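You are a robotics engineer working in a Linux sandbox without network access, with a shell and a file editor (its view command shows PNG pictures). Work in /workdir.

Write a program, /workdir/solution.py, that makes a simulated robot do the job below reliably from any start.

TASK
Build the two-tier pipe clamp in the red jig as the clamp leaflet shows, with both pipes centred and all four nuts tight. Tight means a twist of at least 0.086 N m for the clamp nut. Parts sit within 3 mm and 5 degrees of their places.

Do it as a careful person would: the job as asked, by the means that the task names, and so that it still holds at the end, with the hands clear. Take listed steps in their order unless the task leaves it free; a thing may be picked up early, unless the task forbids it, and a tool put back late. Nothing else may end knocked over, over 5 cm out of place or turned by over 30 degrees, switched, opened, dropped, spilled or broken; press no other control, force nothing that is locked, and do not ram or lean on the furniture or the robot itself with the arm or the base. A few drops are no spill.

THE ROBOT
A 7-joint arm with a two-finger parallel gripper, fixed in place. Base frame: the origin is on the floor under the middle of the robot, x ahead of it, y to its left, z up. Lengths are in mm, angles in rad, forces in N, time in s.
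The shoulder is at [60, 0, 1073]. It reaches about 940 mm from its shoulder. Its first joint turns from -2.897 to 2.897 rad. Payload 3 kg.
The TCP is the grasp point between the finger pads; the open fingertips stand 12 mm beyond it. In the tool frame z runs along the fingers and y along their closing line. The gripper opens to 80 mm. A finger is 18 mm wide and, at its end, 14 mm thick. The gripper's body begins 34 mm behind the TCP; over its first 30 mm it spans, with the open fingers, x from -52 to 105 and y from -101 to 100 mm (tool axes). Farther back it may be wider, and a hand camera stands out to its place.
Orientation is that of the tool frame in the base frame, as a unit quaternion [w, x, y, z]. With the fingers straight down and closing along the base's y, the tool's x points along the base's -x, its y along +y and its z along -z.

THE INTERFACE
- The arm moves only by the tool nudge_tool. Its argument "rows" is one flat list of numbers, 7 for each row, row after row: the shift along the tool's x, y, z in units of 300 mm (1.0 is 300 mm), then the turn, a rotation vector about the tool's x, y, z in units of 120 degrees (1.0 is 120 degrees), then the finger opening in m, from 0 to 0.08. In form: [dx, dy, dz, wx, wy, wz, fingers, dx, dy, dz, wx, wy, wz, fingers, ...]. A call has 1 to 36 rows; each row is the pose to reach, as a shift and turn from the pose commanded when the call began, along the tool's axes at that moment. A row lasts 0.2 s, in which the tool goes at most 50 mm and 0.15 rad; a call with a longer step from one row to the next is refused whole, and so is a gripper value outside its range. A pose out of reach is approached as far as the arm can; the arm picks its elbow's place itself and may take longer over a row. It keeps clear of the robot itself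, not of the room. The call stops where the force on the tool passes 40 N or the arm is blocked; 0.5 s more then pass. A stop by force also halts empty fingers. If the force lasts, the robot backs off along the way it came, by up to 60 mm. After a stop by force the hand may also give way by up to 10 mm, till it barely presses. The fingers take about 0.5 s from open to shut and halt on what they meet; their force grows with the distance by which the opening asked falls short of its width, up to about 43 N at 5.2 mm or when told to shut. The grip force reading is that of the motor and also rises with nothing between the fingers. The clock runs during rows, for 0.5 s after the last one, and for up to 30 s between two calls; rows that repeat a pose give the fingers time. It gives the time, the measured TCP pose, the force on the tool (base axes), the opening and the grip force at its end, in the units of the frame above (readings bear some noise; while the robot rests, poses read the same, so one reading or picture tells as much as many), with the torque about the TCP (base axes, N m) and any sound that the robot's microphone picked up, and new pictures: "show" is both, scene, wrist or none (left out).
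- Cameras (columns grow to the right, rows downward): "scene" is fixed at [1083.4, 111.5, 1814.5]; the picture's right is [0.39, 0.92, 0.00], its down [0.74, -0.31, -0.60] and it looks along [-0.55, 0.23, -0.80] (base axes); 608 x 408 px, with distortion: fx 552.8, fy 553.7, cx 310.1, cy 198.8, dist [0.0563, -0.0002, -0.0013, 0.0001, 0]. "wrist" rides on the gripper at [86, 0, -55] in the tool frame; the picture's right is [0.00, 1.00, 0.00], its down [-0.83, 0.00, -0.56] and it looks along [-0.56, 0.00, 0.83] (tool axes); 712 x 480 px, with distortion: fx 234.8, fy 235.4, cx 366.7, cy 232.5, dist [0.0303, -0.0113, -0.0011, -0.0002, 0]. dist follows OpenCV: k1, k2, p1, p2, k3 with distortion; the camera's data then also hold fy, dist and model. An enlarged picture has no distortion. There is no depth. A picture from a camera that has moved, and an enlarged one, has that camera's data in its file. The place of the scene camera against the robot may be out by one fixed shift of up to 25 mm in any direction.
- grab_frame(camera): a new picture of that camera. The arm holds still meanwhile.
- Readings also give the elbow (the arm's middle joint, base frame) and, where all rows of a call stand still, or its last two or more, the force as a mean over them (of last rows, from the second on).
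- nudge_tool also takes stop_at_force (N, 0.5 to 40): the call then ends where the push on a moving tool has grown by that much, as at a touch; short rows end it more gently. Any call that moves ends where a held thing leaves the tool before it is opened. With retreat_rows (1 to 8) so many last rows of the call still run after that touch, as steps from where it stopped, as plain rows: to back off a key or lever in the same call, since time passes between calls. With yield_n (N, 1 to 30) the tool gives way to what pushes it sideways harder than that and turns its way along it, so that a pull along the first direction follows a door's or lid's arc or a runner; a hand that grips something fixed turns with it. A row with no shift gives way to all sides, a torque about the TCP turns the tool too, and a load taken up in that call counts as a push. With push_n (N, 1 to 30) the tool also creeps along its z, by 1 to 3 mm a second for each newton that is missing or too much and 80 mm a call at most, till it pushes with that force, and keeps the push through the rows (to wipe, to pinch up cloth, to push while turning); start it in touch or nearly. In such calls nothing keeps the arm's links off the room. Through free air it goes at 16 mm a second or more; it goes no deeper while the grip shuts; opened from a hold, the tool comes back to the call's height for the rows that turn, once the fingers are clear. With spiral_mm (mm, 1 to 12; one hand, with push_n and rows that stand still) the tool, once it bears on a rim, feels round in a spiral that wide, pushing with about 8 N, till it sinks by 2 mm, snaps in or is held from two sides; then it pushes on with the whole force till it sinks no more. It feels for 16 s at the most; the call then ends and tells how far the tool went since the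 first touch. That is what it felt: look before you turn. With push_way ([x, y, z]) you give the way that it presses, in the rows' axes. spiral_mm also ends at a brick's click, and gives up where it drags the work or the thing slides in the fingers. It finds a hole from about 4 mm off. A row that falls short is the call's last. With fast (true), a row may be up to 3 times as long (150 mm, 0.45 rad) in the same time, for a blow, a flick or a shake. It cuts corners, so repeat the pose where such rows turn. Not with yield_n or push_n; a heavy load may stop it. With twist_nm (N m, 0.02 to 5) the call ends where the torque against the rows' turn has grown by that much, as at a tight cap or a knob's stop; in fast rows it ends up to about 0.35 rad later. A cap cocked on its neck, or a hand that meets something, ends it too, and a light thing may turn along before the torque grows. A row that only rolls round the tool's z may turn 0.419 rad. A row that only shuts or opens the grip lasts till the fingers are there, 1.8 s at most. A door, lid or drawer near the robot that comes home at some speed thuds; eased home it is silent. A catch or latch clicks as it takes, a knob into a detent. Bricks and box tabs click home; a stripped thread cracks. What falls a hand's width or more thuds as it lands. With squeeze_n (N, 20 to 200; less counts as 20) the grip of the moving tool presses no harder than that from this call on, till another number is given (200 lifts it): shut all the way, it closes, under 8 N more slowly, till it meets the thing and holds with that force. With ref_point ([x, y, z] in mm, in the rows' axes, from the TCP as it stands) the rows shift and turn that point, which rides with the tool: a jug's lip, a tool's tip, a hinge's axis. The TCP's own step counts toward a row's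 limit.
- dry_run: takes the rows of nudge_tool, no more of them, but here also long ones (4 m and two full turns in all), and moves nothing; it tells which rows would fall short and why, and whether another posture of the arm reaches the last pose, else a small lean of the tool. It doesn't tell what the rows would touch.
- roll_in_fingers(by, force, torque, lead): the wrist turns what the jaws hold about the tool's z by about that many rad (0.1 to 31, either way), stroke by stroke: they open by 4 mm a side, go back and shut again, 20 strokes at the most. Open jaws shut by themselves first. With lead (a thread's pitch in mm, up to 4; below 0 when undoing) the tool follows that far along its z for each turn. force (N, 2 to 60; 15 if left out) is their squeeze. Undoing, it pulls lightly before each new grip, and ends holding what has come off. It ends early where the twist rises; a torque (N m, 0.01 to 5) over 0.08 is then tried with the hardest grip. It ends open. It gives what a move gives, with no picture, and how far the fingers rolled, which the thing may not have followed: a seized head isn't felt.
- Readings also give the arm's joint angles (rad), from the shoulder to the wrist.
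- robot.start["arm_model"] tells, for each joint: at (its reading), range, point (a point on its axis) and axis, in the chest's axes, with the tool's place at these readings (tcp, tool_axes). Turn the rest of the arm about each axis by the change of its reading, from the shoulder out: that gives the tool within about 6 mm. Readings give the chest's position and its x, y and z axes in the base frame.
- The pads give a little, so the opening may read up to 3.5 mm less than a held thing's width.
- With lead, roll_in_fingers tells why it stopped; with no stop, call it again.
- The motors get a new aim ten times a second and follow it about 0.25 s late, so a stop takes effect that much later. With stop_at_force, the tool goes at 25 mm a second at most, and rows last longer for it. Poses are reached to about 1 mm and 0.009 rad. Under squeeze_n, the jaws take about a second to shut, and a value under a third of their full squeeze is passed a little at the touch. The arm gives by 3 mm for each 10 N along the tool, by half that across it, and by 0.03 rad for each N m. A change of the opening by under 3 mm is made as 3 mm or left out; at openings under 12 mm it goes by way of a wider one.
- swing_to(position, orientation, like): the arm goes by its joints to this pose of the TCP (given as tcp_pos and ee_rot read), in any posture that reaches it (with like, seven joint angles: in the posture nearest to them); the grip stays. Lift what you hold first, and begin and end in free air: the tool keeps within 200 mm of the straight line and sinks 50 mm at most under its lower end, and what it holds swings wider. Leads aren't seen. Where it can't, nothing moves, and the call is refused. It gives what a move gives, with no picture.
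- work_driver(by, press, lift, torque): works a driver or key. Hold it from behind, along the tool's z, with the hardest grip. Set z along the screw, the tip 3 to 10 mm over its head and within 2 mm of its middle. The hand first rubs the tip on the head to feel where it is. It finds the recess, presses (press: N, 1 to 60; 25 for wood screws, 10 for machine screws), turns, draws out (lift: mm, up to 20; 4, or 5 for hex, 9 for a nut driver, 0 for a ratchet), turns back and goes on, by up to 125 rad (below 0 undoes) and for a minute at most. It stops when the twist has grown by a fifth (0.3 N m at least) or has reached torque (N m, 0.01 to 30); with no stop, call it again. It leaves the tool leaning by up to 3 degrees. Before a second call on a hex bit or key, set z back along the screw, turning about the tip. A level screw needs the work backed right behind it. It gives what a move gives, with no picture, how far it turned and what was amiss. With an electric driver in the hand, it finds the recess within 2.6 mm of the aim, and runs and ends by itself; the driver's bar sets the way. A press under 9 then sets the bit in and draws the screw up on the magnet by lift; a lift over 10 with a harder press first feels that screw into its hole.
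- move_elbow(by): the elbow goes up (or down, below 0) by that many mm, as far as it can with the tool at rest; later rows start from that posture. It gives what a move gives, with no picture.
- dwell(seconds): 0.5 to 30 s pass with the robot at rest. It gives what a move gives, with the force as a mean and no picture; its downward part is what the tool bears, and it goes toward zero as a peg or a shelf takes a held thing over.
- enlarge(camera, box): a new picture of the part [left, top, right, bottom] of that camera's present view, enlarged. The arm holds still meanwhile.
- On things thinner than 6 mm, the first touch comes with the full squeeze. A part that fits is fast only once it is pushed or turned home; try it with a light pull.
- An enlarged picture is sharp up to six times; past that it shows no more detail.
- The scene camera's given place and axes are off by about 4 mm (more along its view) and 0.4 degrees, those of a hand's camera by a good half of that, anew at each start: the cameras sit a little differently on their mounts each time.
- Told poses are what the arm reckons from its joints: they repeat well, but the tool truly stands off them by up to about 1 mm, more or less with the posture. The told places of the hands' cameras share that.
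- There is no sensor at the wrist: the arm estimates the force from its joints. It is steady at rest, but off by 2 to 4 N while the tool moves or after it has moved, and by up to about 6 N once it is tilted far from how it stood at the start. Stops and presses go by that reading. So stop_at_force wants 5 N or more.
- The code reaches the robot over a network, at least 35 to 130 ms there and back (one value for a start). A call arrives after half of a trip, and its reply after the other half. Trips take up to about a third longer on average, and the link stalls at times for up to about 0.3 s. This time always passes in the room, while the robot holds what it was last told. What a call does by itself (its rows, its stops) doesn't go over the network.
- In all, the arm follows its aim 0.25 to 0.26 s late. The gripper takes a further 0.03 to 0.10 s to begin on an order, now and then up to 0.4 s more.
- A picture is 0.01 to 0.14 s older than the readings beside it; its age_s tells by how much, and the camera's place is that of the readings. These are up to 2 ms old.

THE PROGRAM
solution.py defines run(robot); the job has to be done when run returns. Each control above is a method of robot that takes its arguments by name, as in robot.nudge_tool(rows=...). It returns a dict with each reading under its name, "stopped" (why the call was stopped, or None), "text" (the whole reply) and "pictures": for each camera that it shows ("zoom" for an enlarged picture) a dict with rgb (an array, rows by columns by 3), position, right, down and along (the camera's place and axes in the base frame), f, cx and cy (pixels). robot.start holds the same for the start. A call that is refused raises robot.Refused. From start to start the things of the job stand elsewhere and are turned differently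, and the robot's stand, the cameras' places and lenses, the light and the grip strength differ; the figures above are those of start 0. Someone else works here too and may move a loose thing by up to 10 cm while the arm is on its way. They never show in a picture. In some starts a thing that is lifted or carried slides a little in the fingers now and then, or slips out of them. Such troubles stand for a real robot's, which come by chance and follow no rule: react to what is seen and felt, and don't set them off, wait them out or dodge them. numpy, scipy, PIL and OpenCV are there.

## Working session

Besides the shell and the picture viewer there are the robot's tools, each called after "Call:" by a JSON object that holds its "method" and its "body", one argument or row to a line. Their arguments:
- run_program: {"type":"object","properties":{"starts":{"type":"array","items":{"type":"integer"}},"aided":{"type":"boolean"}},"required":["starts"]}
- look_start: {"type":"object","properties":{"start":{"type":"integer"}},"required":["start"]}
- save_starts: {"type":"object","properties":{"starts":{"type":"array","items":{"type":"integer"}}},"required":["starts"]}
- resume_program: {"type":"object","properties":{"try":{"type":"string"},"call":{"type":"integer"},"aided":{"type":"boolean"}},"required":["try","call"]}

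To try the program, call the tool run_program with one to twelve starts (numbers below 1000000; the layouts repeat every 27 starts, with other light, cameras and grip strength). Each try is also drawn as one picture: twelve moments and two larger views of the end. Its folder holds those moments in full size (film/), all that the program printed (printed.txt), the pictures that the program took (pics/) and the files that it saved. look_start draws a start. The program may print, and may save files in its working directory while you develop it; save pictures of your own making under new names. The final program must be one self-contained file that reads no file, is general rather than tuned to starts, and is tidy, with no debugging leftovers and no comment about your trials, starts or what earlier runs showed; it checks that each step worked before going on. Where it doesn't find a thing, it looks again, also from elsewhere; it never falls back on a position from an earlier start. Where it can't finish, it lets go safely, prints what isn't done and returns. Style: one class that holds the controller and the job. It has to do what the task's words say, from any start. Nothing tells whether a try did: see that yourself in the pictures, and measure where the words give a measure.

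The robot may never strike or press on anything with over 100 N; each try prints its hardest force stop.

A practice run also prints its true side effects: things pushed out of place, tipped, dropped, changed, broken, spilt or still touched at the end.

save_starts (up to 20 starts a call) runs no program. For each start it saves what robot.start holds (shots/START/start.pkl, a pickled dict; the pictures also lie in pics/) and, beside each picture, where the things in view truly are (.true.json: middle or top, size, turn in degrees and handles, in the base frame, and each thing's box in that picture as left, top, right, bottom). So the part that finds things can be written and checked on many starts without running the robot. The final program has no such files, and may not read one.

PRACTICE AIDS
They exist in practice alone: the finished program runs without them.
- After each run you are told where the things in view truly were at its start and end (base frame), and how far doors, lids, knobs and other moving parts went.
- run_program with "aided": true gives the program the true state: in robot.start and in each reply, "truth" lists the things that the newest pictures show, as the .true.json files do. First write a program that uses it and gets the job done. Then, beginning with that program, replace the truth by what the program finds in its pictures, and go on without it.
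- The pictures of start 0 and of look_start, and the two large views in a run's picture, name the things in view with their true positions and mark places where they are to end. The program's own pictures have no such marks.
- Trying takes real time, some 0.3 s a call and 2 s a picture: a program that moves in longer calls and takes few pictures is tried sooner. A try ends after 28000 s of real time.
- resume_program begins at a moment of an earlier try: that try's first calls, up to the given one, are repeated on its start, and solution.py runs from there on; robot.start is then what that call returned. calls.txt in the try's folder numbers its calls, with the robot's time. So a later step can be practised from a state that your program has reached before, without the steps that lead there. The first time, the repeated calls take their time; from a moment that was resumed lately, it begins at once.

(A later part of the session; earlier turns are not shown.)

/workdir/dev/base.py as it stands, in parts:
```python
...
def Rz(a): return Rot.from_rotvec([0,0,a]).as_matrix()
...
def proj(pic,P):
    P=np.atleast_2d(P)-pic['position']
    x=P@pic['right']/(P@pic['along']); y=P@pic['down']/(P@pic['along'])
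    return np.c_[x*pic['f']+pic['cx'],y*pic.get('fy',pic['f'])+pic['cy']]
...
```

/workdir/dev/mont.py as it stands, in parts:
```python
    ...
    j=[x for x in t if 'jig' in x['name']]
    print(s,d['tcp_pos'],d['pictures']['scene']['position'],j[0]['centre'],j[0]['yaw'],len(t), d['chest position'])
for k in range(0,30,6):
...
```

Call:
{"method": "run_program", "body": {
  "starts": [0,3,10],
  "aided": true
}}

```text
start 0: the program ran to its end; ended at 29 s after 24 calls; force stops 0; side effects: none; picture: runs/006_start0/film.png
truly, at the start (base frame, mm): red clamp jig middle [347.0, 474.0, 760.0], turned 3.0 degrees; stud plate middle [342.0, 584.0, 807.0], turned 3.0 degrees; green half shell middle [218.0, 357.0, 759.0], turned 3.0 degrees; thick steel pipe middle [353.0, 359.0, 761.0], turned -88.0 degrees; green half shell middle [213.0, 462.0, 759.0], turned 3.0 degrees; gold spacer plate middle [488.0, 371.0, 759.0], turned 3.0 degrees; gold spacer plate middle [548.0, 374.0, 759.0], turned 3.0 degrees; black half shell middle [98.0, 449.0, 757.0], turned 104.0 degrees; black half shell middle [6.0, 419.0, 748.0], turned -13.0 degrees; thin steel pipe middle [532.0, 593.0, 758.0], turned 93.0 degrees; black half shell middle [207.0, 567.0, 757.0], turned 3.0 degrees; black half shell middle [148.0, 564.0, 757.0], turned 3.0 degrees; silver cover plate middle [483.0, 471.0, 760.0], turned 3.0 degrees; silver cover plate middle [543.0, 474.0, 760.0], turned 3.0 degrees; clamp nut middle [643.0, 550.0, 748.0], turned -12.0 degrees; clamp nut middle [590.0, 652.0, 749.0], turned -106.0 degrees
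truly, at the end (base frame, mm): red clamp jig middle [347.0, 474.0, 760.0], turned 3.0 degrees; stud plate middle [342.0, 584.0, 807.0], turned 3.0 degrees; green half shell middle [218.0, 357.0, 759.0], turned 3.0 degrees; green half shell middle [167.0, 299.0, 758.0], turned 14.0 degrees; thick steel pipe middle [353.0, 359.0, 761.0], turned -88.0 degrees; green half shell middle [98.0, 351.0, 759.0], turned 3.0 degrees; green half shell middle [213.0, 462.0, 759.0], turned 3.0 degrees; gold spacer plate middle [488.0, 371.0, 759.0], turned 3.0 degrees; gold spacer plate middle [548.0, 374.0, 759.0], turned 3.0 degrees; thin steel pipe middle [532.0, 593.0, 758.0], turned 93.0 degrees; black half shell middle [207.0, 567.0, 757.0], turned 3.0 degrees; black half shell middle [148.0, 564.0, 757.0], turned 3.0 degrees; silver cover plate middle [483.0, 471.0, 760.0], turned 3.0 degrees; silver cover plate middle [543.0, 474.0, 760.0], turned 3.0 degrees; clamp nut middle [643.0, 550.0, 748.0], turned -12.0 degrees; clamp nut middle [590.0, 652.0, 749.0], turned -106.0 degrees
[ 0.2  0.2 -0.2] [1.058, -0.099, 0.393, 2.04, 0.005, 1.393, -0.183] None
[-0.4 -1.3  2.1] [0.778, 0.759, 0.082, 0.817, -0.199, 1.703, -0.796] None
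[ 1.   1.2 -0.5] [1.038, 0.215, -0.014, 2.187, 0.003, 0.744, 1.398] None
[-0.1 -0.6  0.2] [0.864, 0.211, 0.164, 2.194, -0.052, 0.742, -0.065] None
[-0.1  0.2 -0.7] [0.744, 0.22, 0.284, 2.194, -0.089, 0.737, -1.538] None
[-0.5  1.   0.5] [0.597, 0.23, 0.435, 2.19, -0.138, 0.744, -3.009] None
[643.0, 550.0, 748.0] 32 [299.  60.] reach 801 None
[590.0, 652.0, 749.0] 44 [251. 165.] reach 840 None

start 3: the program ran to its end; ended at 26 s after 20 calls; force stops 0; side effects: none; picture: runs/006_start3/film.png
truly, at the start (base frame, mm): red clamp jig middle [250.0, 650.0, 760.0], turned 6.0 degrees; stud plate middle [239.0, 760.0, 807.0], turned 6.0 degrees; green half shell middle [126.0, 537.0, 759.0], turned 6.0 degrees; green half shell middle [-55.0, 759.0, 759.0], turned -116.0 degrees; thick steel pipe middle [261.0, 536.0, 761.0], turned -85.0 degrees; green half shell middle [6.0, 516.0, 759.0], turned 6.0 degrees; green half shell middle [116.0, 632.0, 759.0], turned 6.0 degrees; gold spacer plate middle [395.0, 554.0, 759.0], turned 6.0 degrees; gold spacer plate middle [454.0, 560.0, 759.0], turned 6.0 degrees; black half shell middle [-10.0, 664.0, 757.0], turned 145.0 degrees; black half shell middle [-95.0, 470.0, 748.0], turned 8.0 degrees; thin steel pipe middle [428.0, 778.0, 758.0], turned 96.0 degrees; black half shell middle [106.0, 737.0, 757.0], turned 6.0 degrees; black half shell middle [46.0, 731.0, 757.0], turned 6.0 degrees; silver cover plate middle [385.0, 653.0, 760.0], turned 6.0 degrees; silver cover plate middle [445.0, 659.0, 760.0], turned 6.0 degrees
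truly, at the end (base frame, mm): red clamp jig middle [250.0, 650.0, 760.0], turned 6.0 degrees; stud plate middle [239.0, 760.0, 807.0], turned 6.0 degrees; green half shell middle [126.0, 537.0, 759.0], turned 6.0 degrees; green half shell middle [-55.0, 759.0, 759.0], turned -116.0 degrees; thick steel pipe middle [261.0, 536.0, 761.0], turned -85.0 degrees; green half shell middle [6.0, 516.0, 759.0], turned 6.0 degrees; green half shell middle [116.0, 632.0, 759.0], turned 6.0 degrees; gold spacer plate middle [395.0, 554.0, 759.0], turned 6.0 degrees; gold spacer plate middle [454.0, 560.0, 759.0], turned 6.0 degrees; black half shell middle [-10.0, 664.0, 757.0], turned 145.0 degrees; black half shell middle [-95.0, 470.0, 748.0], turned 8.0 degrees; thin steel pipe middle [428.0, 778.0, 758.0], turned 96.0 degrees; black half shell middle [106.0, 737.0, 757.0], turned 6.0 degrees; black half shell middle [46.0, 731.0, 757.0], turned 6.0 degrees; silver cover plate middle [385.0, 653.0, 760.0], turned 6.0 degrees; silver cover plate middle [445.0, 659.0, 760.0], turned 6.0 degrees
[0.3 0.4 0.4] [1.361, 0.464, 0.367, 1.321, -0.157, 1.581, 0.045] None
[-164.1  -18.8   -0.4] [1.189, 0.946, 0.173, 0.487, -0.227, 1.901, -0.426] None
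[0.3 0.6 0.1] [1.428, 0.548, -0.166, 1.67, 0.112, 0.937, 1.335] None
[-0.4 -0.6 -0.4] [1.19, 0.536, 0.112, 1.688, -0.073, 0.915, -0.056] None
[-0.1  0.5  0.4] [0.983, 0.567, 0.356, 1.674, -0.232, 0.939, -1.463] None
[-0.1 -0.4 -0.1] [0.789, 0.628, 0.595, 1.658, -0.41, 0.988, -2.861] None

start 10: the program ran to its end; ended at 21 s after 20 calls; force stops 0; side effects: none; picture: runs/006_start10/film.png
truly, at the start (base frame, mm): red clamp jig middle [331.0, 527.0, 760.0], turned -41.0 degrees; stud plate middle [404.0, 610.0, 807.0], turned -41.0 degrees; green half shell middle [157.0, 533.0, 759.0], turned -41.0 degrees; green half shell middle [139.0, 587.0, 759.0], turned 149.0 degrees; thick steel pipe middle [256.0, 440.0, 761.0], turned -132.0 degrees; green half shell middle [67.0, 612.0, 759.0], turned -41.0 degrees; green half shell middle [226.0, 612.0, 759.0], turned -41.0 degrees; gold spacer plate middle [361.0, 355.0, 759.0], turned -41.0 degrees; gold spacer plate middle [406.0, 316.0, 759.0], turned -41.0 degrees; black half shell middle [177.0, 805.0, 754.0], turned 132.0 degrees; black half shell middle [2.0, 681.0, 748.0], turned 139.0 degrees; thin steel pipe middle [547.0, 485.0, 758.0], turned 49.0 degrees; black half shell middle [295.0, 691.0, 757.0], turned -41.0 degrees; black half shell middle [250.0, 730.0, 757.0], turned -41.0 degrees; silver cover plate middle [426.0, 431.0, 760.0], turned -41.0 degrees; silver cover plate middle [472.0, 391.0, 760.0], turned -41.0 degrees
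truly, at the end (base frame, mm): red clamp jig middle [331.0, 527.0, 760.0], turned -41.0 degrees; stud plate middle [404.0, 610.0, 807.0], turned -41.0 degrees; green half shell middle [157.0, 533.0, 759.0], turned -41.0 degrees; green half shell middle [139.0, 587.0, 759.0], turned 149.0 degrees; thick steel pipe middle [256.0, 440.0, 761.0], turned -132.0 degrees; green half shell middle [67.0, 612.0, 759.0], turned -41.0 degrees; green half shell middle [226.0, 612.0, 759.0], turned -41.0 degrees; gold spacer plate middle [361.0, 355.0, 759.0], turned -41.0 degrees; gold spacer plate middle [406.0, 316.0, 759.0], turned -41.0 degrees; black half shell middle [2.0, 681.0, 748.0], turned 139.0 degrees; thin steel pipe middle [547.0, 485.0, 758.0], turned 49.0 degrees; silver cover plate middle [426.0, 431.0, 760.0], turned -41.0 degrees; silver cover plate middle [472.0, 391.0, 760.0], turned -41.0 degrees; clamp nut middle [704.0, 414.0, 744.0], turned -112.0 degrees; clamp nut middle [549.0, 304.0, 744.0], turned 17.0 degrees; clamp nut middle [680.0, 378.0, 744.0], turned -129.0 degrees
[-0.3  0.2 -0.2] [1.319, 0.682, 0.108, 0.946, 0.038, 1.688, 0.557] None
[-0.2 -0.2 -0.7] [0.853, 0.274, -0.161, 1.576, 0.014, 1.487, -0.164] None
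[ 1.6 -0.7  0.5] [1.182, 0.309, -0.091, 2.042, 0.037, 0.792, 1.381] None
[-0.7  0.3 -0.1] [1.007, 0.307, 0.093, 2.049, -0.035, 0.784, -0.084] None
[ 0.   0.2 -0.1] [0.833, 0.318, 0.272, 2.046, -0.115, 0.789, -1.52] None
[0.1 0.2 0. ] [0.602, 0.351, 0.515, 2.042, -0.241, 0.803, -2.937] None
```

```bash
cd /workdir; cat > dev/show.py <<'E'
import cv2, numpy as np
def sheet(ims,cols,w=534,out='tmp/a.png',rgb=True):
    h=int(w*480/712)
    ims=[cv2.resize(np.ascontiguousarray(i[:,:,::-1] if rgb else i),(w,h),interpolation=cv2.INTER_AREA) for i in ims]
    while len(ims)%cols: ims.append(np.zeros_like(ims[0]))
    cv2.imwrite(out,np.vstack([np.hstack(ims[k:k+cols]) for k in range(0,len(ims),cols)]))
E
python3 -c "
import sys; sys.path.insert(0,'dev')
from show import *; import pickle
d=pickle.load(open('runs/006_start0/data.pkl','rb'))
sheet([p['rgb'] for p in d['survey']+d['nut']+d['cal']],4,500)
"
```

```text
(no output)
```

View /workdir/tmp/a.png

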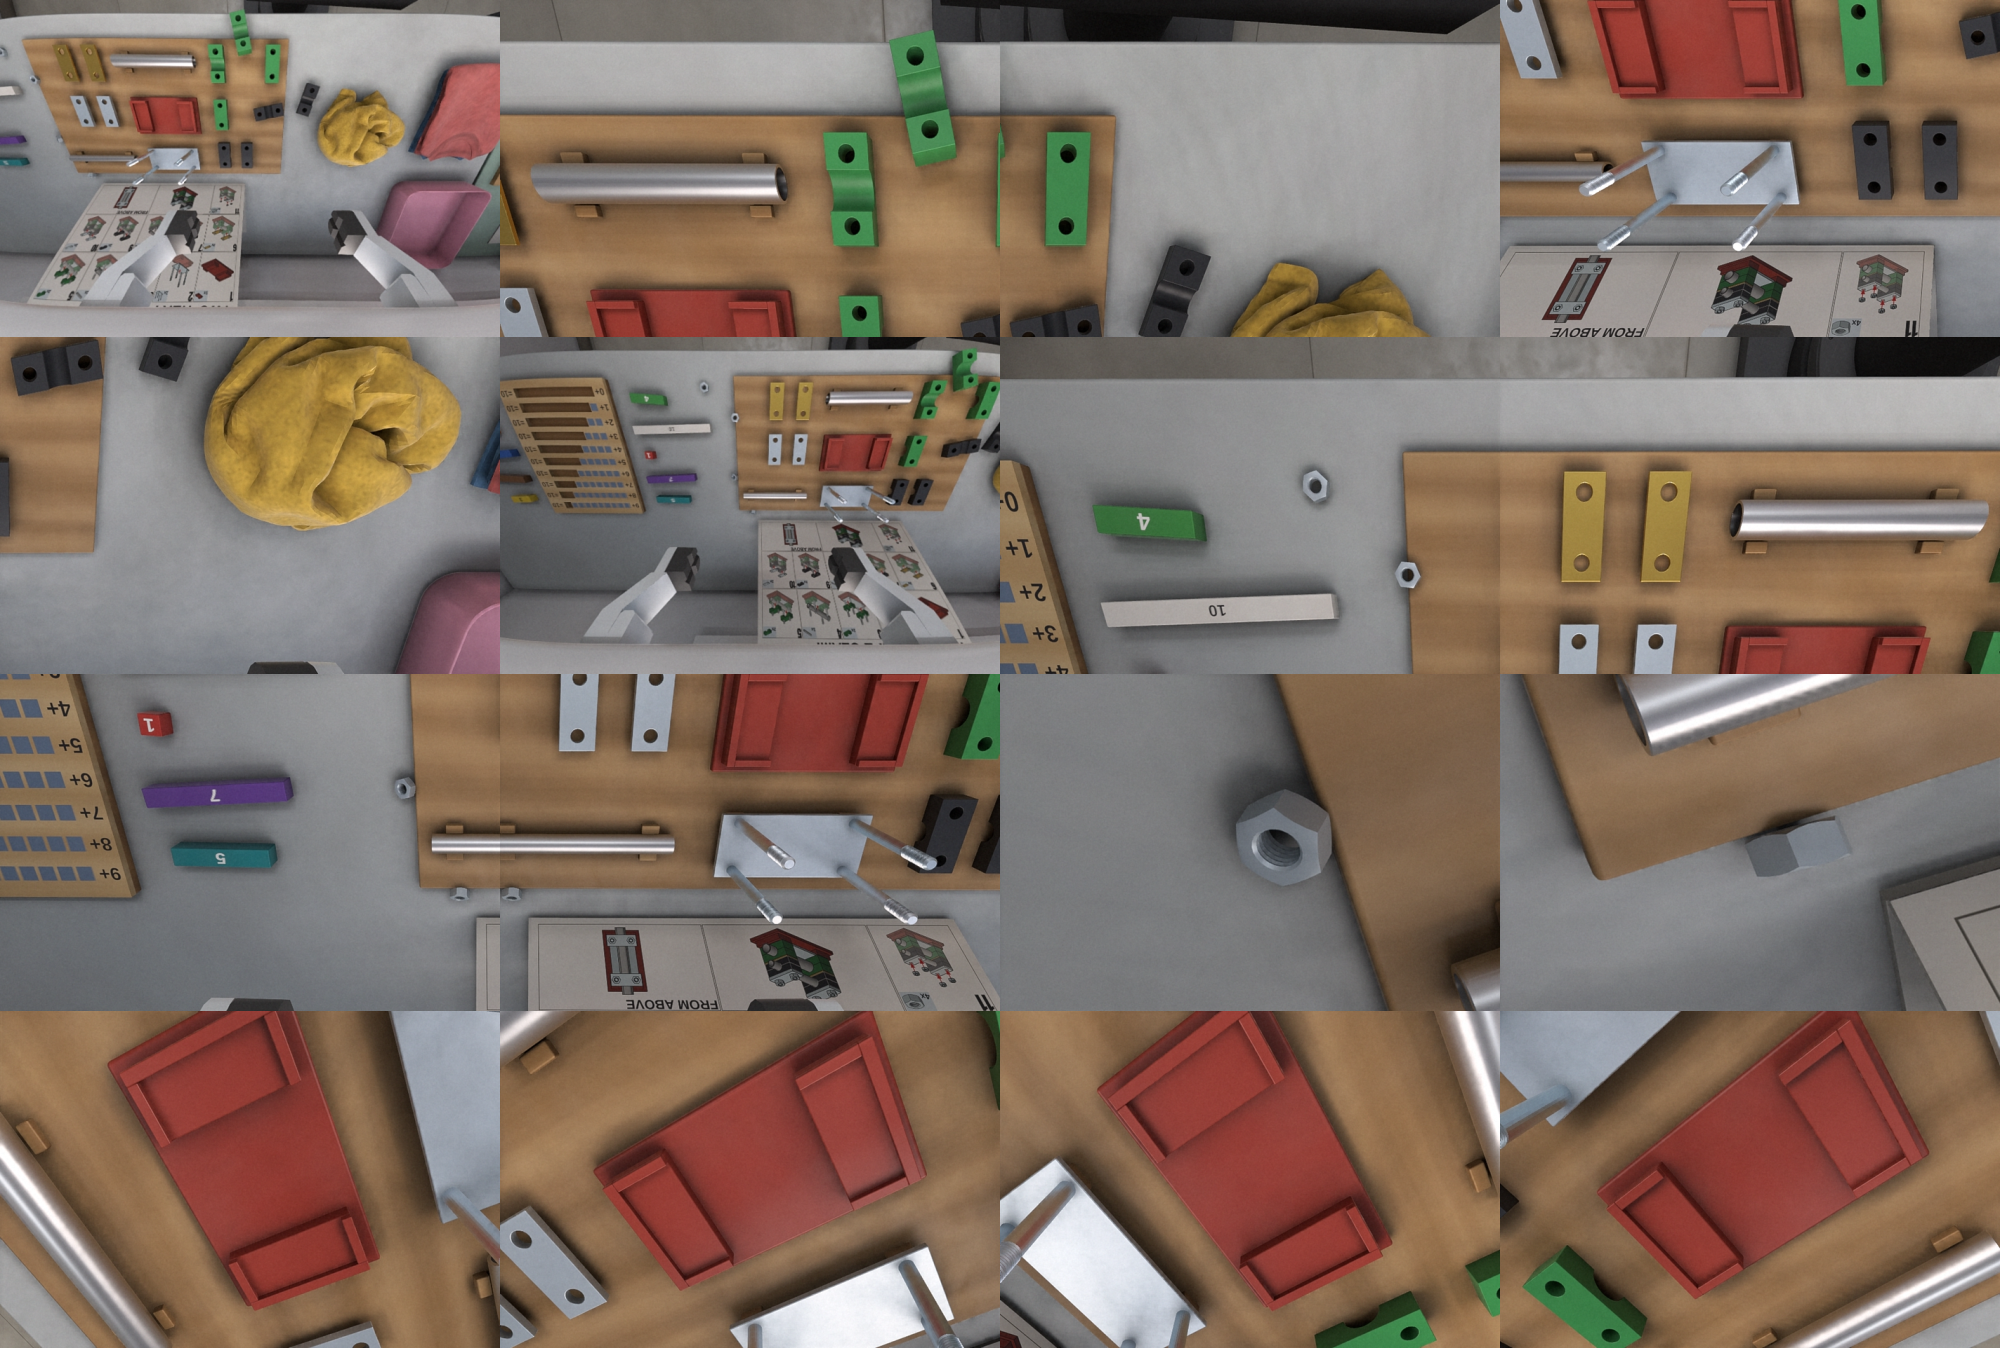

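```bash
cd /workdir
cat > dev/geo.py <<'E'
# throw-away tools to measure part geometry
import sys; sys.path.insert(0,'dev')
from base import *
from show import sheet
from scipy.optimize import least_squares
np.set_printoptions(precision=2,suppress=True,linewidth=200)
def ray(p,uv):
    d=np.array(p['along'])+np.array(p['right'])*(uv[0]-p['cx'])/p['f']+np.array(p['down'])*(uv[1]-p['cy'])/p['f']
    return d/np.linalg.norm(d)
def ortho(p,o,yaw,z,hx,hy,s):
    xs=np.arange(-hx,hx,s); ys=np.arange(-hy,hy,s); X,Y=np.meshgrid(xs,-ys)
    P=np.c_[X.ravel(),Y.ravel(),0*X.ravel()]@Rz(yaw).T+[o[0],o[1],z]
    uv=proj(p,P).astype(np.float32).reshape(*X.shape,2)
    return cv2.remap(p['rgb'],uv[...,0],uv[...,1],cv2.INTER_CUBIC)
E
cat > tmp/t.py <<'E'
import sys; sys.path.insert(0,'dev')
from geo import *
L=lambda n: pickle.load(open(f'runs/005_start1/{n}.pkl','rb'))
d=pickle.load(open('runs/006_start0/data.pkl','rb'))
def crop(im,x,y,w): 
    h=int(w*480/712); return cv2.resize(im[y:y+h,x:x+w],(712,480),interpolation=cv2.INTER_CUBIC)
sheet([crop(L('stud1')['rgb'],390,130,260),crop(L('stud0')['rgb'],60,80,160),crop(d['nut'][0]['rgb'],280,150,250),crop(L('jig0')['rgb'],40,50,200),crop(L('jig1')['rgb'],30,220,330),crop(L('bl1')['rgb'],150,30,300)],3,600)
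E
python3 tmp/t.py
```

```text
(no output)
```

View /workdir/tmp/a.png

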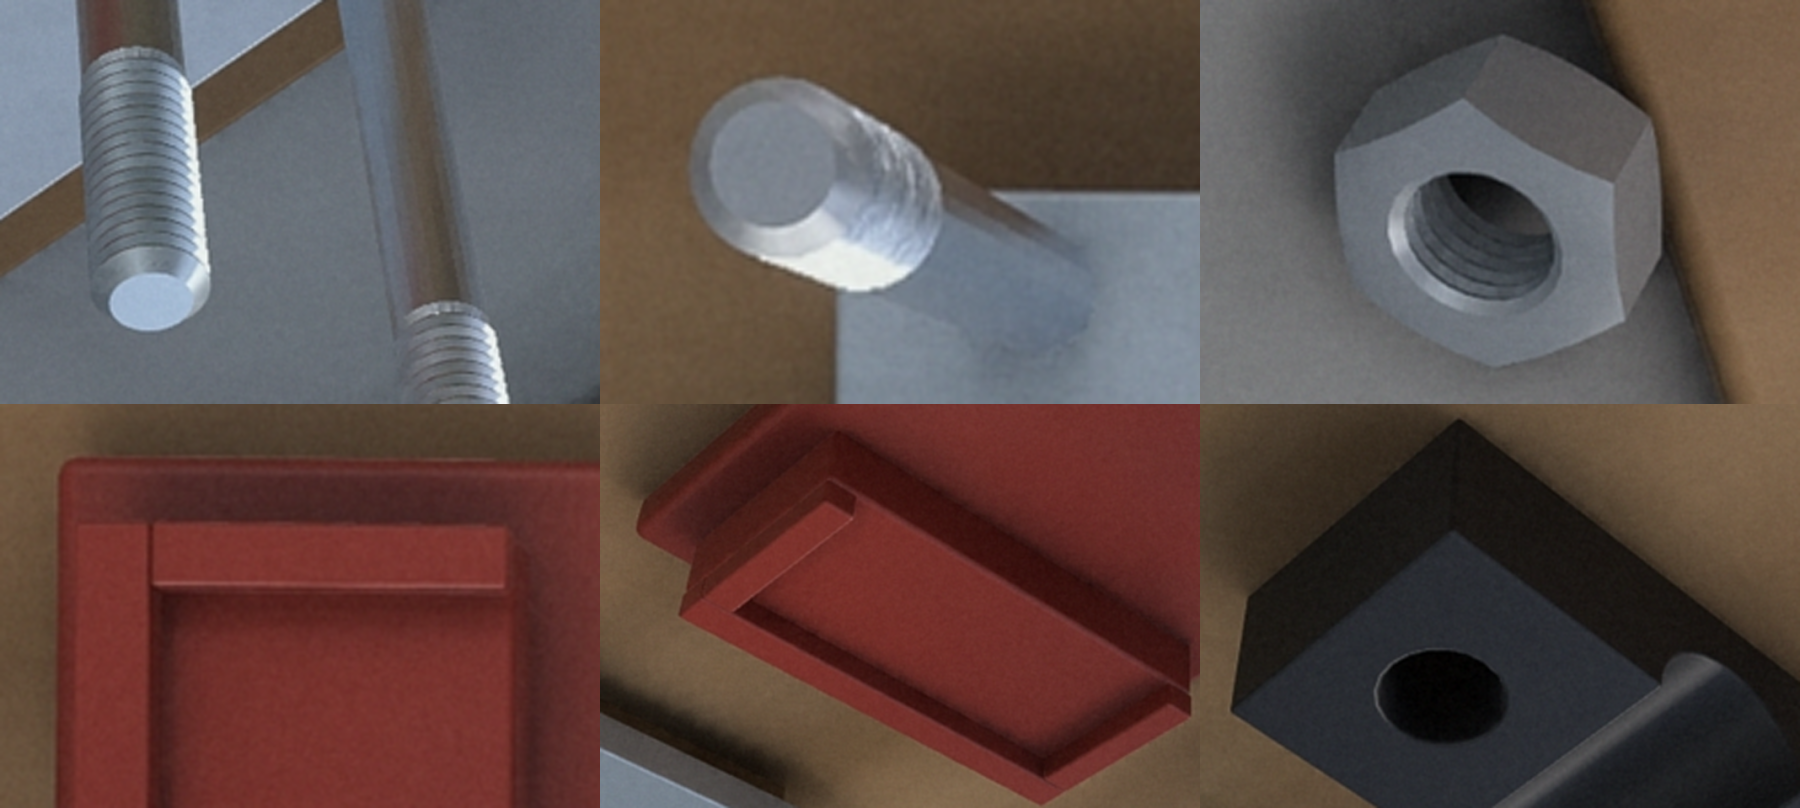

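```bash
cd /workdir; mkdir -p src; cat > src/a_geometry.py <<'E'
"""Builds the two-tier pipe clamp in the red jig.

Every part is located by fitting its edges to enlarged pictures of the hand camera: where it lies, how it sits in
the fingers, and where it has ended. Lengths are in mm and angles in rad; poses are 4 x 4 matrices.
"""
from itertools import product
from types import SimpleNamespace as Record

import cv2
import numpy as np
from scipy import ndimage
from scipy.spatial.transform import Rotation

X, Y, Z = np.eye(3)


# ---------------------------------------------------------------- poses

def turn(vector):
    return cv2.Rodrigues(np.array(vector, float))[0]


def turn_vector(rotation):
    return Rotation.from_matrix(rotation).as_rotvec()


def pose(position=(0, 0, 0), rotation=np.eye(3)):
    result = np.eye(4)
    result[:3, :3], result[:3, 3] = rotation, position
    return result


def inverse(frame):
    return pose(-frame[:3, :3].T @ frame[:3, 3], frame[:3, :3].T)


def apply(frame, points):
    return np.asarray(points, float) @ frame[:3, :3].T + frame[:3, 3]


def local(frame, points):
    return (np.asarray(points, float) - frame[:3, 3]) @ frame[:3, :3]


def shifted(frame, shift):
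    return pose(frame[:3, 3] + shift, frame[:3, :3])


def norm(vectors):
    return np.sqrt(np.sum(np.square(vectors), axis=-1))


def unit(vectors):
    return vectors / np.maximum(norm(vectors), 1e-9)[..., None]


def wrap(angle, period=2 * np.pi):
    return (angle + period / 2) % period - period / 2


def yaw_of(frame):
    return np.arctan2(frame[1, 0] - frame[0, 1], frame[0, 0] + frame[1, 1])


def tilt_of(frame):
    return np.arccos(np.clip(frame[2, 2], -1, 1))


def apart(a, b):
    """Distance and angle between two poses."""
    return norm(a[:3, 3] - b[:3, 3]), np.arccos(np.clip((np.sum(a[:3, :3] * b[:3, :3]) - 1) / 2, -1, 1))


def swing(source, target):
    """The shortest rotation that takes one direction to another."""
    axis = np.cross(source, target)
    return turn(unit(axis) * np.arctan2(norm(axis), source @ target))


E
cat > src/b_shapes.py <<'E'
# ---------------------------------------------------------------- shapes of the parts, each about its middle

def box_distance(points, middle, half):
    excess = np.abs(points - middle) - half
    return norm(np.maximum(excess, 0)) + np.minimum(excess.max(axis=-1), 0)


def rod_distance(points, middle, radius, half, axis=2):
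    offset = points - middle
    side, end = norm(np.delete(offset, axis, axis=-1)) - radius, np.abs(offset[..., axis]) - half
    return np.hypot(np.maximum(side, 0), np.maximum(end, 0)) + np.minimum(np.maximum(side, end), 0)


def line(a, b, step=2.5):
    """Samples of an edge: each row holds a point and the edge's direction there."""
    a, b = np.array(a, float), np.array(b, float)
    count = max(1, int(norm(b - a) / step))
    share = (np.arange(count)[:, None] + 0.5) / count
    return np.hstack([a + share * (b - a), np.tile(unit(b - a), (count, 1))])


def arc(middle, radius, u=X, v=Y, span=2 * np.pi, count=20):
    angle = (np.arange(count)[:, None] + 0.5) / count * span
    return np.hstack([middle + radius * (np.cos(angle) * u + np.sin(angle) * v), np.cos(angle) * v - np.sin(angle) * u])


def mirrored(edges):
    """Edges given for one quarter of a part, completed to the whole."""
    return np.vstack([edge * np.tile([sx, sy, 1], 2) for edge in edges for sx, sy in product((1, -1), repeat=2)])


HALF_TURNS = [np.eye(3), turn(Z * np.pi)]
HOLE_Y, HOLE_RADIUS, STUD_X = 22.5, 5.75, 50.0


def bar_shape(name, colour, height, groove=0.0, HOLE_RADIUS=HOLE_RADIUS, HOLE_Y=HOLE_Y, lift=0.0):
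    """A half shell (its groove upward) or a flat plate."""
    top = height / 2
    edges = [line((15, 35, -top), (15, 35, top))]
    for z, start in ((top, groove), (-top, 0)):
        edges += [line((0, 35, z), (15, 35, z)), line((15, start, z), (15, 35, z), 2.4),
                  arc((0, HOLE_Y, z), HOLE_RADIUS, Y, X, np.pi, 12)]
    if groove:
        edges += [line((0, groove, top), (15, groove, top)), arc((15, 0, top + lift), groove, Y, -Z, np.pi / 2, 7)]

    def distance(points):
        result = box_distance(points, 0, (15, 35, top))
        return np.maximum(result, groove - np.hypot(points[..., 1], points[..., 2] - top)) if groove else result

    return Record(name=name, colour=colour, half=np.array([15, 35, top]), edges=mirrored(edges), rods=[], distance=distance)


def nut_shape(af=8.5, h=4.0, r1=5.0, r2=4.2, c=0.8, drop=0.7):
    edges = [arc((0, 0, s * z), radius, count=24) for s in (1, -1) for z, radius in ((h, r1), (h - c, r2))]
    w = af / np.sqrt(3)
    side = np.vstack([line((af, w, drop - h), (af, w, h - drop), 1.5)]
                     + [line((af, a * w, s * (h - drop * a * a)), (af, b * w, s * (h - drop * b * b)), 1.1)
                        for s in (1, -1) for a, b in ((-1, -1 / 3), (-1 / 3, 1 / 3), (1 / 3, 1))])
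    sixths = [turn(Z * k * np.pi / 3) for k in range(6)]
    edges += [np.hstack([side[:, :3] @ r.T, side[:, 3:] @ r.T]) for r in sixths]
    flats = np.array([r[:, 0] for r in sixths[:3]])

    def distance(points):
        outside = np.maximum(np.abs(points @ flats.T).max(axis=-1) - af, np.abs(points[..., 2]) - h)
        bore = r2 + np.maximum(np.abs(points[..., 2]) - h + c, 0)
        return np.maximum(outside, np.minimum(bore, r1) - norm(points[..., :2]))

    return Record(name="nut", colour="steel", half=np.array([8.5, 9.8, 4]), edges=np.vstack(edges), rods=[], distance=distance)


def stud_plate_shape(t=6.0, r0=3.2, r1=5.0, c=2.5, sx=50.0, sy=22.5, top=48.0, rs=4.8):
    edges = [line((0, 30, z), (65, 30, z), 4) for z in (-48, t - 48)] + [line((65, 0, z), (65, 30, z), 4) for z in (-48, t - 48)]
    edges += [arc((sx, sy, top), r0, count=24), arc((sx, sy, top - c), r1, count=24)]

    def distance(points):
        quarter = np.concatenate([np.abs(points[..., :2]), points[..., 2:]], axis=-1)
        return np.minimum(box_distance(points, (0, 0, t / 2 - 48), (65, 30, t / 2)), rod_distance(quarter, (sx, sy, -c / 2), 5, 48 - c / 2))

    rods = [((a * sx, b * sy, 27), (a * sx, b * sy, 45), rs) for a, b in product((1, -1), repeat=2)]
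    return Record(name="stud plate", colour="steel", half=np.array([65, 30, 48]), edges=mirrored(edges), rods=rods, distance=distance)


def jig_shape(bx=77.7, by=43.7, zb=-5.3, zf=5.0, xi=65.7, yi=30.7, xo=71.7, yo=36.7, x0=36.0, zl=-10.7):
    edges = [line((0, by, z), (76, by, z), 3) for z in (zl, zb)] + [line((bx, 0, z), (bx, 42, z), 3) for z in (zl, zb)]
    edges += [line((37, yi, 11), (65, yi, 11)), line((37, yo, 11), (71, yo, 11)), line((xi, 0, 11), (xi, 30, 11)), line((xo, 0, 11), (xo, 36, 11)),
              line((37, yi, zf), (65, yi, zf)), line((xi, 0, zf), (xi, 30, zf)), line((x0, 0, zf), (x0, 30, zf)), line((x0, 31, 11), (x0, 36, 11))]

    def distance(points):
        quarter = np.concatenate([np.abs(points[..., :2]), points[..., 2:]], axis=-1)
        ends = np.maximum(box_distance(quarter, ((x0 + xo) / 2, 0, 0), ((xo - x0) / 2, yo, 11)), -box_distance(points, (0, 0, zf + 10), (xi, yi, 10)))
        return np.minimum(ends, box_distance(points, (0, 0, (zb + zl) / 2), (bx, by, (zb - zl) / 2)))

    return Record(name="jig", colour="red", half=np.array([78, 44, 11]), edges=mirrored(edges), rods=[], distance=distance)


E
cat > src/c_vision.py <<'E'
# ---------------------------------------------------------------- pictures and the fitting of shapes to them

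def make_view(picture, correction=np.eye(4)):
    """A picture with its camera; the correction turns the told pose of the camera into the measured one."""
    told = pose(picture["position"], Rotation.from_matrix(
        np.column_stack([picture[axis] for axis in ("right", "down", "along")])).as_matrix())
    rgb = np.ascontiguousarray(picture["rgb"], np.uint8)
    focal = np.array([picture["f"], picture.get("fy", picture["f"])])
    centre = np.array([picture["cx"], picture["cy"]]) - PIXEL_MIDDLE
    if picture.get("dist") is not None:
        matrix = np.array([[focal[0], 0, centre[0]], [0, focal[1], centre[1]], [0, 0, 1]])
        rgb = cv2.undistort(rgb, matrix, np.array(picture["dist"], float))
    tone = np.log(cv2.GaussianBlur(rgb.astype(np.float32), (0, 0), 0.9) + 40)
    return Record(rgb=rgb, tone=tone, told=told, camera=told @ correction, focal=focal, centre=centre,
                  size=np.array(rgb.shape[1::-1]), screens=[], maps={})


PIXEL_MIDDLE = 0.5


def project(view, points):
    seen = local(view.camera, points)
    return seen[..., :2] / np.maximum(seen[..., 2:], 1.0) * view.focal + view.centre


def rays(view, pixels):
    plane = (np.asarray(pixels, float) - view.centre) / view.focal
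    return unit(np.concatenate([plane, np.ones_like(plane[..., :1])], axis=-1) @ view.camera[:3, :3].T)


def on_level(view, pixels, height):
    way, eye = rays(view, pixels), view.camera[:3, 3]
    return eye + way * (height - eye[2]) / np.minimum(way[..., 2:], -1e-3)


def in_picture(view, pixels, margin=3):
    return np.all((pixels >= margin) & (pixels < view.size - margin), axis=-1)


def pixels_per_mm(view, point):
    return view.focal[0] / max(local(view.camera, point)[2], 20.0)


def sample(image, pixels):
    return cv2.remap(image, pixels.astype(np.float32), None, cv2.INTER_LINEAR, borderMode=cv2.BORDER_REPLICATE)


def visible_edges(view, shape, frame):
    """The edge points of a shape that the camera can see: their places, pixels and normals in the picture."""
    eye = local(frame, view.camera[:3, 3])
    edges = [shape.edges]
    for a, b, radius in shape.rods:
        axis = unit(np.subtract(b, a))
        out = eye - a - (eye - a) @ axis * axis
        near = min(radius / max(norm(out), 1e-6), 1.0)
        for side in (1, -1):
            offset = radius * (near * unit(out) + side * np.sqrt(1 - near ** 2) * np.cross(axis, unit(out)))
            edges.append(line(a + offset, b + offset))
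    edges = np.vstack(edges)
    steps = np.array([0.7, 1.5, 3, 5, 8, 12, 18, 26, 36])[:, None, None]
    edges = edges[shape.distance(edges[:, :3] + steps * unit(eye - edges[:, :3])).min(axis=0) > -0.05]
    points, ways = apply(frame, edges[:, :3]), edges[:, 3:] @ frame[:3, :3].T
    pixels = project(view, points)
    keep = in_picture(view, pixels)
    if view.screens:
        steps = np.array([1, 3, 6, 10, 15, 21, 28, 36, 45, 55, 66, 78])[:, None, None]
        path = points + steps * unit(view.camera[:3, 3] - points)
        for distance, where in view.screens:
            keep &= distance(local(where, path)).min(axis=0) > 0
    along = unit(project(view, points + 0.1 * ways) - pixels)
    return points[keep], pixels[keep], along[keep, ::-1] * (1, -1)


def find_edges(view, pixels, normals, reach):
    """For each pixel, the offset along its normal to the likeliest edge in the picture, and how sure that is."""
    span = int(np.ceil(reach)) + 2
    offsets = np.arange(-span, span + 1)
    across = pixels[:, None] + offsets[:, None] * normals[:, None]
    along = normals[:, None, ::-1] * (1, -1)
    profile = sum(sample(view.tone, across + k * along) for k in (-2, -1, 0, 1, 2)) / 5
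    change = profile[:, 2:] - profile[:, :-2]
    grey = change.mean(axis=-1)
    slope = np.hypot(grey, norm(change - grey[..., None]))
    before, middle, after = slope[:, :-2], slope[:, 1:-1], slope[:, 2:]
    sure = np.where((middle >= before) & (middle > after), middle ** 2 / (middle ** 2 + 0.025 ** 2), 0)
    merit = sure * middle ** 0.25 * np.exp(-0.5 * (offsets[2:-2] / (0.8 * reach)) ** 2)
    best = np.arange(len(pixels)), merit.argmax(axis=1)
    bend = np.minimum(before[best] - 2 * middle[best] + after[best], -1e-9)
    return offsets[2:-2][best[1]] + np.clip(0.5 * (before[best] - after[best]) / bend, -0.5, 0.5), sure[best]


def edge_equations(view, shape, frame, reach_mm):
    """Edge points, how far their pixels are off, their weights, and how each pixel follows a shift of its point."""
    points, pixels, normals = visible_edges(view, shape, frame)
    if len(points) < 8:
        return np.zeros((0, 3)), np.zeros(0), np.zeros(0), np.zeros((0, 3)), np.zeros(0)
    reach = np.clip(reach_mm * pixels_per_mm(view, frame[:3, 3]), 2.0, 40.0)
    offset, sure = find_edges(view, pixels, normals, reach)
    seen = local(view.camera, points)
    lateral = normals * view.focal / seen[:, 2:]
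    slope = np.column_stack([lateral, -np.sum(lateral * seen[:, :2], axis=1) / seen[:, 2]])
    return points, offset, sure, slope @ view.camera[:3, :3].T, np.full(len(points), reach)


def robust_step(jacobian, offset, sure, reach, stiffness, pull):
    """Least squares that disregards stray edges; the stiffness holds the step toward the pull."""
    step = np.zeros(jacobian.shape[1])
    for share in (1.0, 0.6, 0.4, 0.3, 0.3):
        weight = sure / (1 + ((offset - jacobian @ step) / np.maximum(share * reach, 1.0)) ** 2) ** 2
        weighted = jacobian.T * (weight / np.maximum(reach / 2, 1) ** 2)
        step = np.linalg.solve(weighted @ jacobian + stiffness, weighted @ offset + stiffness @ pull)
    return step


def nudged(frame, step):
    return pose(frame[:3, 3] + step[:3], turn(step[3:]) @ frame[:3, :3])


FREE = (10, 10, 10, 0.3, 0.3, 0.3)
LEVEL = (10, 10, 10, 0.0003, 0.0003, 0.3)
RESTING = (10, 10, 0.05, 0.0003, 0.0003, 0.3)


def fit(views, shape, guess, slack=FREE, reaches=(3, 2, 1.2, 0.7, 0.4, 0.3)):
    """The pose near the guess whose edges match the pictures best, and the share of edges that match."""
    frame, stiffness = guess, np.diag(1 / np.square(slack))
    for reach_mm in reaches:
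        points, offset, sure, slope, reach = map(
            np.concatenate, zip(*(edge_equations(view, shape, frame, reach_mm) for view in views)))
        if len(points) < 12:
            return guess, 0.0
        jacobian = np.hstack([slope, np.cross(points - frame[:3, 3], slope)])
        pull = np.r_[guess[:3, 3] - frame[:3, 3], turn_vector(guess[:3, :3] @ frame[:3, :3].T)]
        step = robust_step(jacobian, offset, sure, reach, stiffness, pull)
        frame = nudged(frame, step)
    return frame, float(np.mean(sure * np.exp(-0.5 * ((offset - jacobian @ step) / (0.5 * reach)) ** 2)))


def calibrate(sightings, correction):
    """Finds how the camera truly sits on the hand, from things that were each seen from several sides."""
    size = 6 * (len(sightings) + 1)
    stiffness = np.diag(1 / np.square((1, 1, 1, 0.002, 0.002, 0.002) + FREE * len(sightings)))
    for reach_mm in (6, 5, 4, 3, 2, 1.5, 1, 0.7, 0.7):
        rows = []
        for index, thing in enumerate(sightings, 1):
            for view in thing.views:
                view.camera = view.told @ correction
                points, offset, sure, slope, reach = edge_equations(view, thing.shape, thing.frame, reach_mm)
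                own = slope @ view.camera[:3, :3]
                jacobian = np.zeros((len(points), size))
                jacobian[:, :6] = -np.hstack([own, np.cross(local(view.camera, points), own)])
                jacobian[:, 6 * index:6 * index + 6] = np.hstack([slope, np.cross(points - thing.frame[:3, 3], slope)])
                rows.append((jacobian, offset, sure, reach))
        pull = np.zeros(size)
        pull[:6] = -np.r_[correction[:3, 3], turn_vector(correction[:3, :3])]
        step = robust_step(*map(np.concatenate, zip(*rows)), stiffness, pull).reshape(-1, 6)
        correction = correction @ nudged(np.eye(4), step[0])
        for thing, change in zip(sightings, step[1:]):
            thing.frame = nudged(thing.frame, change)
    for view in (view for thing in sightings for view in thing.views):
        view.camera = view.told @ correction
    return correction


E
cat > dev/draw.py <<'E'
import cv2, numpy as np
def overlay(S,view,items,crop=None,up=1):
    im=np.clip(255*(view.rgb/255.)**0.7,0,255).astype(np.uint8)
    pts=[]
    for shape,frame in items:
        _,px,n=S.visible_edges(view,shape,frame); pts.append(px)
    allp=np.vstack(pts) if pts else np.zeros((0,2))
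    o=np.zeros(2); s=1.
    if crop and len(allp):
        lo,hi=allp.min(0)-crop,allp.max(0)+crop; c=(lo+hi)/2; s=min(712/(hi-lo)[0],480/(hi-lo)[1]); o=c-np.array([356,240])/s
        im=cv2.warpAffine(im,np.array([[s,0,-o[0]*s],[0,s,-o[1]*s]]),(712,480),flags=cv2.INTER_CUBIC)
    im=np.ascontiguousarray(im)
    for k,px in enumerate(pts):
        for p in (px-o)*s: cv2.circle(im,(int(p[0]*16),int(p[1]*16)),16,[(0,255,255),(255,0,255),(255,255,0)][k%3],-1,cv2.LINE_AA,4)
    return im
E
cat src/a_*.py src/b_*.py src/c_*.py > tmp/lib0.py
cat > tmp/t.py <<'E'
import sys; sys.path[:0]=['dev','tmp']
import lib0 as S; from lib0 import *
import pickle, time, inspect; from show import sheet; from draw import overlay
from scipy.optimize import least_squares
np.set_printoptions(precision=2,suppress=True,linewidth=200)
L=lambda n: make_view(pickle.load(open(f'runs/005_start1/{n}.pkl','rb')))
def T(c,yaw,flip=False): return pose(c,turn(Z*np.radians(yaw))@(turn(Y*np.pi) if flip else np.eye(3)))
for PM in (0.5,0.0):
  S.PIXEL_MIDDLE=PM
  G=bar_shape('g','g',20,12.5);B=bar_shape('b','b',16,9)
  things=[Record(n=n,shape=s,frame=f,views=[L(n+'0'),L(n+'1')]) for n,s,f in [('jig',jig_shape(),T([574,37,760],-51)),('stud',stud_plate_shape(),T([660,105,807],-51)),('gl',G,T([398,100,759],-66)),('gu',G,T([486,139,759],-51,1)),('bl',B,T([448,186,757],-51)),('bu',B,T([568,204,757],-51,1)),('gold',bar_shape('','',4),T([573,-138,759],-51)),('silver',bar_shape('','',7),T([651,-75,760.5],-51))]]
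  t=time.time(); C=calibrate(things,np.eye(4)); print(time.time()-t,C[:3,3],np.degrees(turn_vector(C[:3,:3])))
  for t in things:
    f,q=fit(t.views,t.shape,t.frame); print(t.n,f[:3,3],np.degrees([yaw_of(f),tilt_of(f)]),round(q,2),[ (fit([v],t.shape,f)[0][:3,3]-f[:3,3],round(fit([v],t.shape,f)[1],2)) for v in t.views])
sheet([overlay(S,v,[(t.shape,t.frame)],10) for t in things[:3]+things[4:5] for v in t.views],4,500)
E
python3 tmp/t.py
```

```text
0.28858041763305664 [-1.78 -0.8  -2.64] [-0.14 -0.   -0.05]
jig [574.95  34.51 759.74] [-51.3    0.84] 0.53 [(array([-0.07, -0.04, -0.32]), 0.61), (array([ 0.67,  0.42, -0.9 ]), 0.54)]
stud [661.46 103.1  805.47] [-51.24   0.21] 0.45 [(array([ 0.16, -0.2 ,  1.45]), 0.68), (array([-1.91, -0.38,  0.9 ]), 0.52)]
gl [398.74  98.62 757.28] [-65.37   0.29] 0.74 [(array([0.19, 0.15, 0.21]), 0.81), (array([ 0.48, -0.18, -0.55]), 0.8)]
gu [487.23 136.92 756.54] [-13.97 179.62] 0.82 [(array([ 0.03, -0.02,  0.83]), 0.89), (array([ 0.2 , -0.04, -0.22]), 0.83)]
bl [450.59 183.66 753.97] [-51.28   0.49] 0.64 [(array([0.12, 0.18, 0.84]), 0.8), (array([-0.33, -0.3 ,  0.02]), 0.73)]
bu [569.47 202.31 754.77] [-13.95 179.56] 0.77 [(array([-0.09, -0.07,  0.77]), 0.82), (array([ 0.52, -0.05, -0.52]), 0.84)]
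gold [ 573.01 -139.41  757.65] [-51.56   0.38] 0.73 [(array([-0.05, -0.01, -0.68]), 0.77), (array([ 1.86, -0.15, -1.77]), 0.79)]
silver [651.35 -77.59 758.5 ] [-51.25   0.31] 0.85 [(array([ 0.01, -0.03,  0.49]), 0.91), (array([ 0.81, -0.11, -0.8 ]), 0.85)]
0.27860403060913086 [-1.78 -0.74 -2.61] [-0.15  0.01 -0.05]
jig [574.95  34.46 759.69] [-51.29   0.88] 0.53 [(array([-0.08, -0.04, -0.31]), 0.61), (array([ 0.67,  0.43, -0.89]), 0.54)]
stud [661.46 103.06 805.46] [-51.24   0.19] 0.45 [(array([ 0.16, -0.19,  1.43]), 0.68), (array([-1.81, -0.4 ,  0.71]), 0.52)]
gl [398.76  98.6  757.26] [-65.37   0.28] 0.74 [(array([0.19, 0.15, 0.21]), 0.81), (array([ 0.49, -0.19, -0.56]), 0.8)]
gu [487.24 136.9  756.52] [-17.13 179.64] 0.82 [(array([ 0.02, -0.02,  0.82]), 0.89), (array([ 0.2 , -0.04, -0.23]), 0.83)]
bl [450.59 183.64 753.94] [-51.26   0.48] 0.64 [(array([0.13, 0.19, 0.84]), 0.8), (array([-0.32, -0.29,  0.02]), 0.73)]
bu [569.49 202.3  754.75] [-16.84 179.58] 0.77 [(array([-0.09, -0.07,  0.77]), 0.82), (array([ 0.53, -0.05, -0.53]), 0.84)]
gold [ 573.02 -139.43  757.63] [-51.56   0.4 ] 0.73 [(array([-0.03, -0.09, -0.68]), 0.75), (array([ 1.87, -0.15, -1.79]), 0.79)]
silver [651.36 -77.61 758.48] [-51.25   0.3 ] 0.85 [(array([ 0.01, -0.03,  0.48]), 0.91), (array([ 0.83, -0.11, -0.82]), 0.85)]
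```

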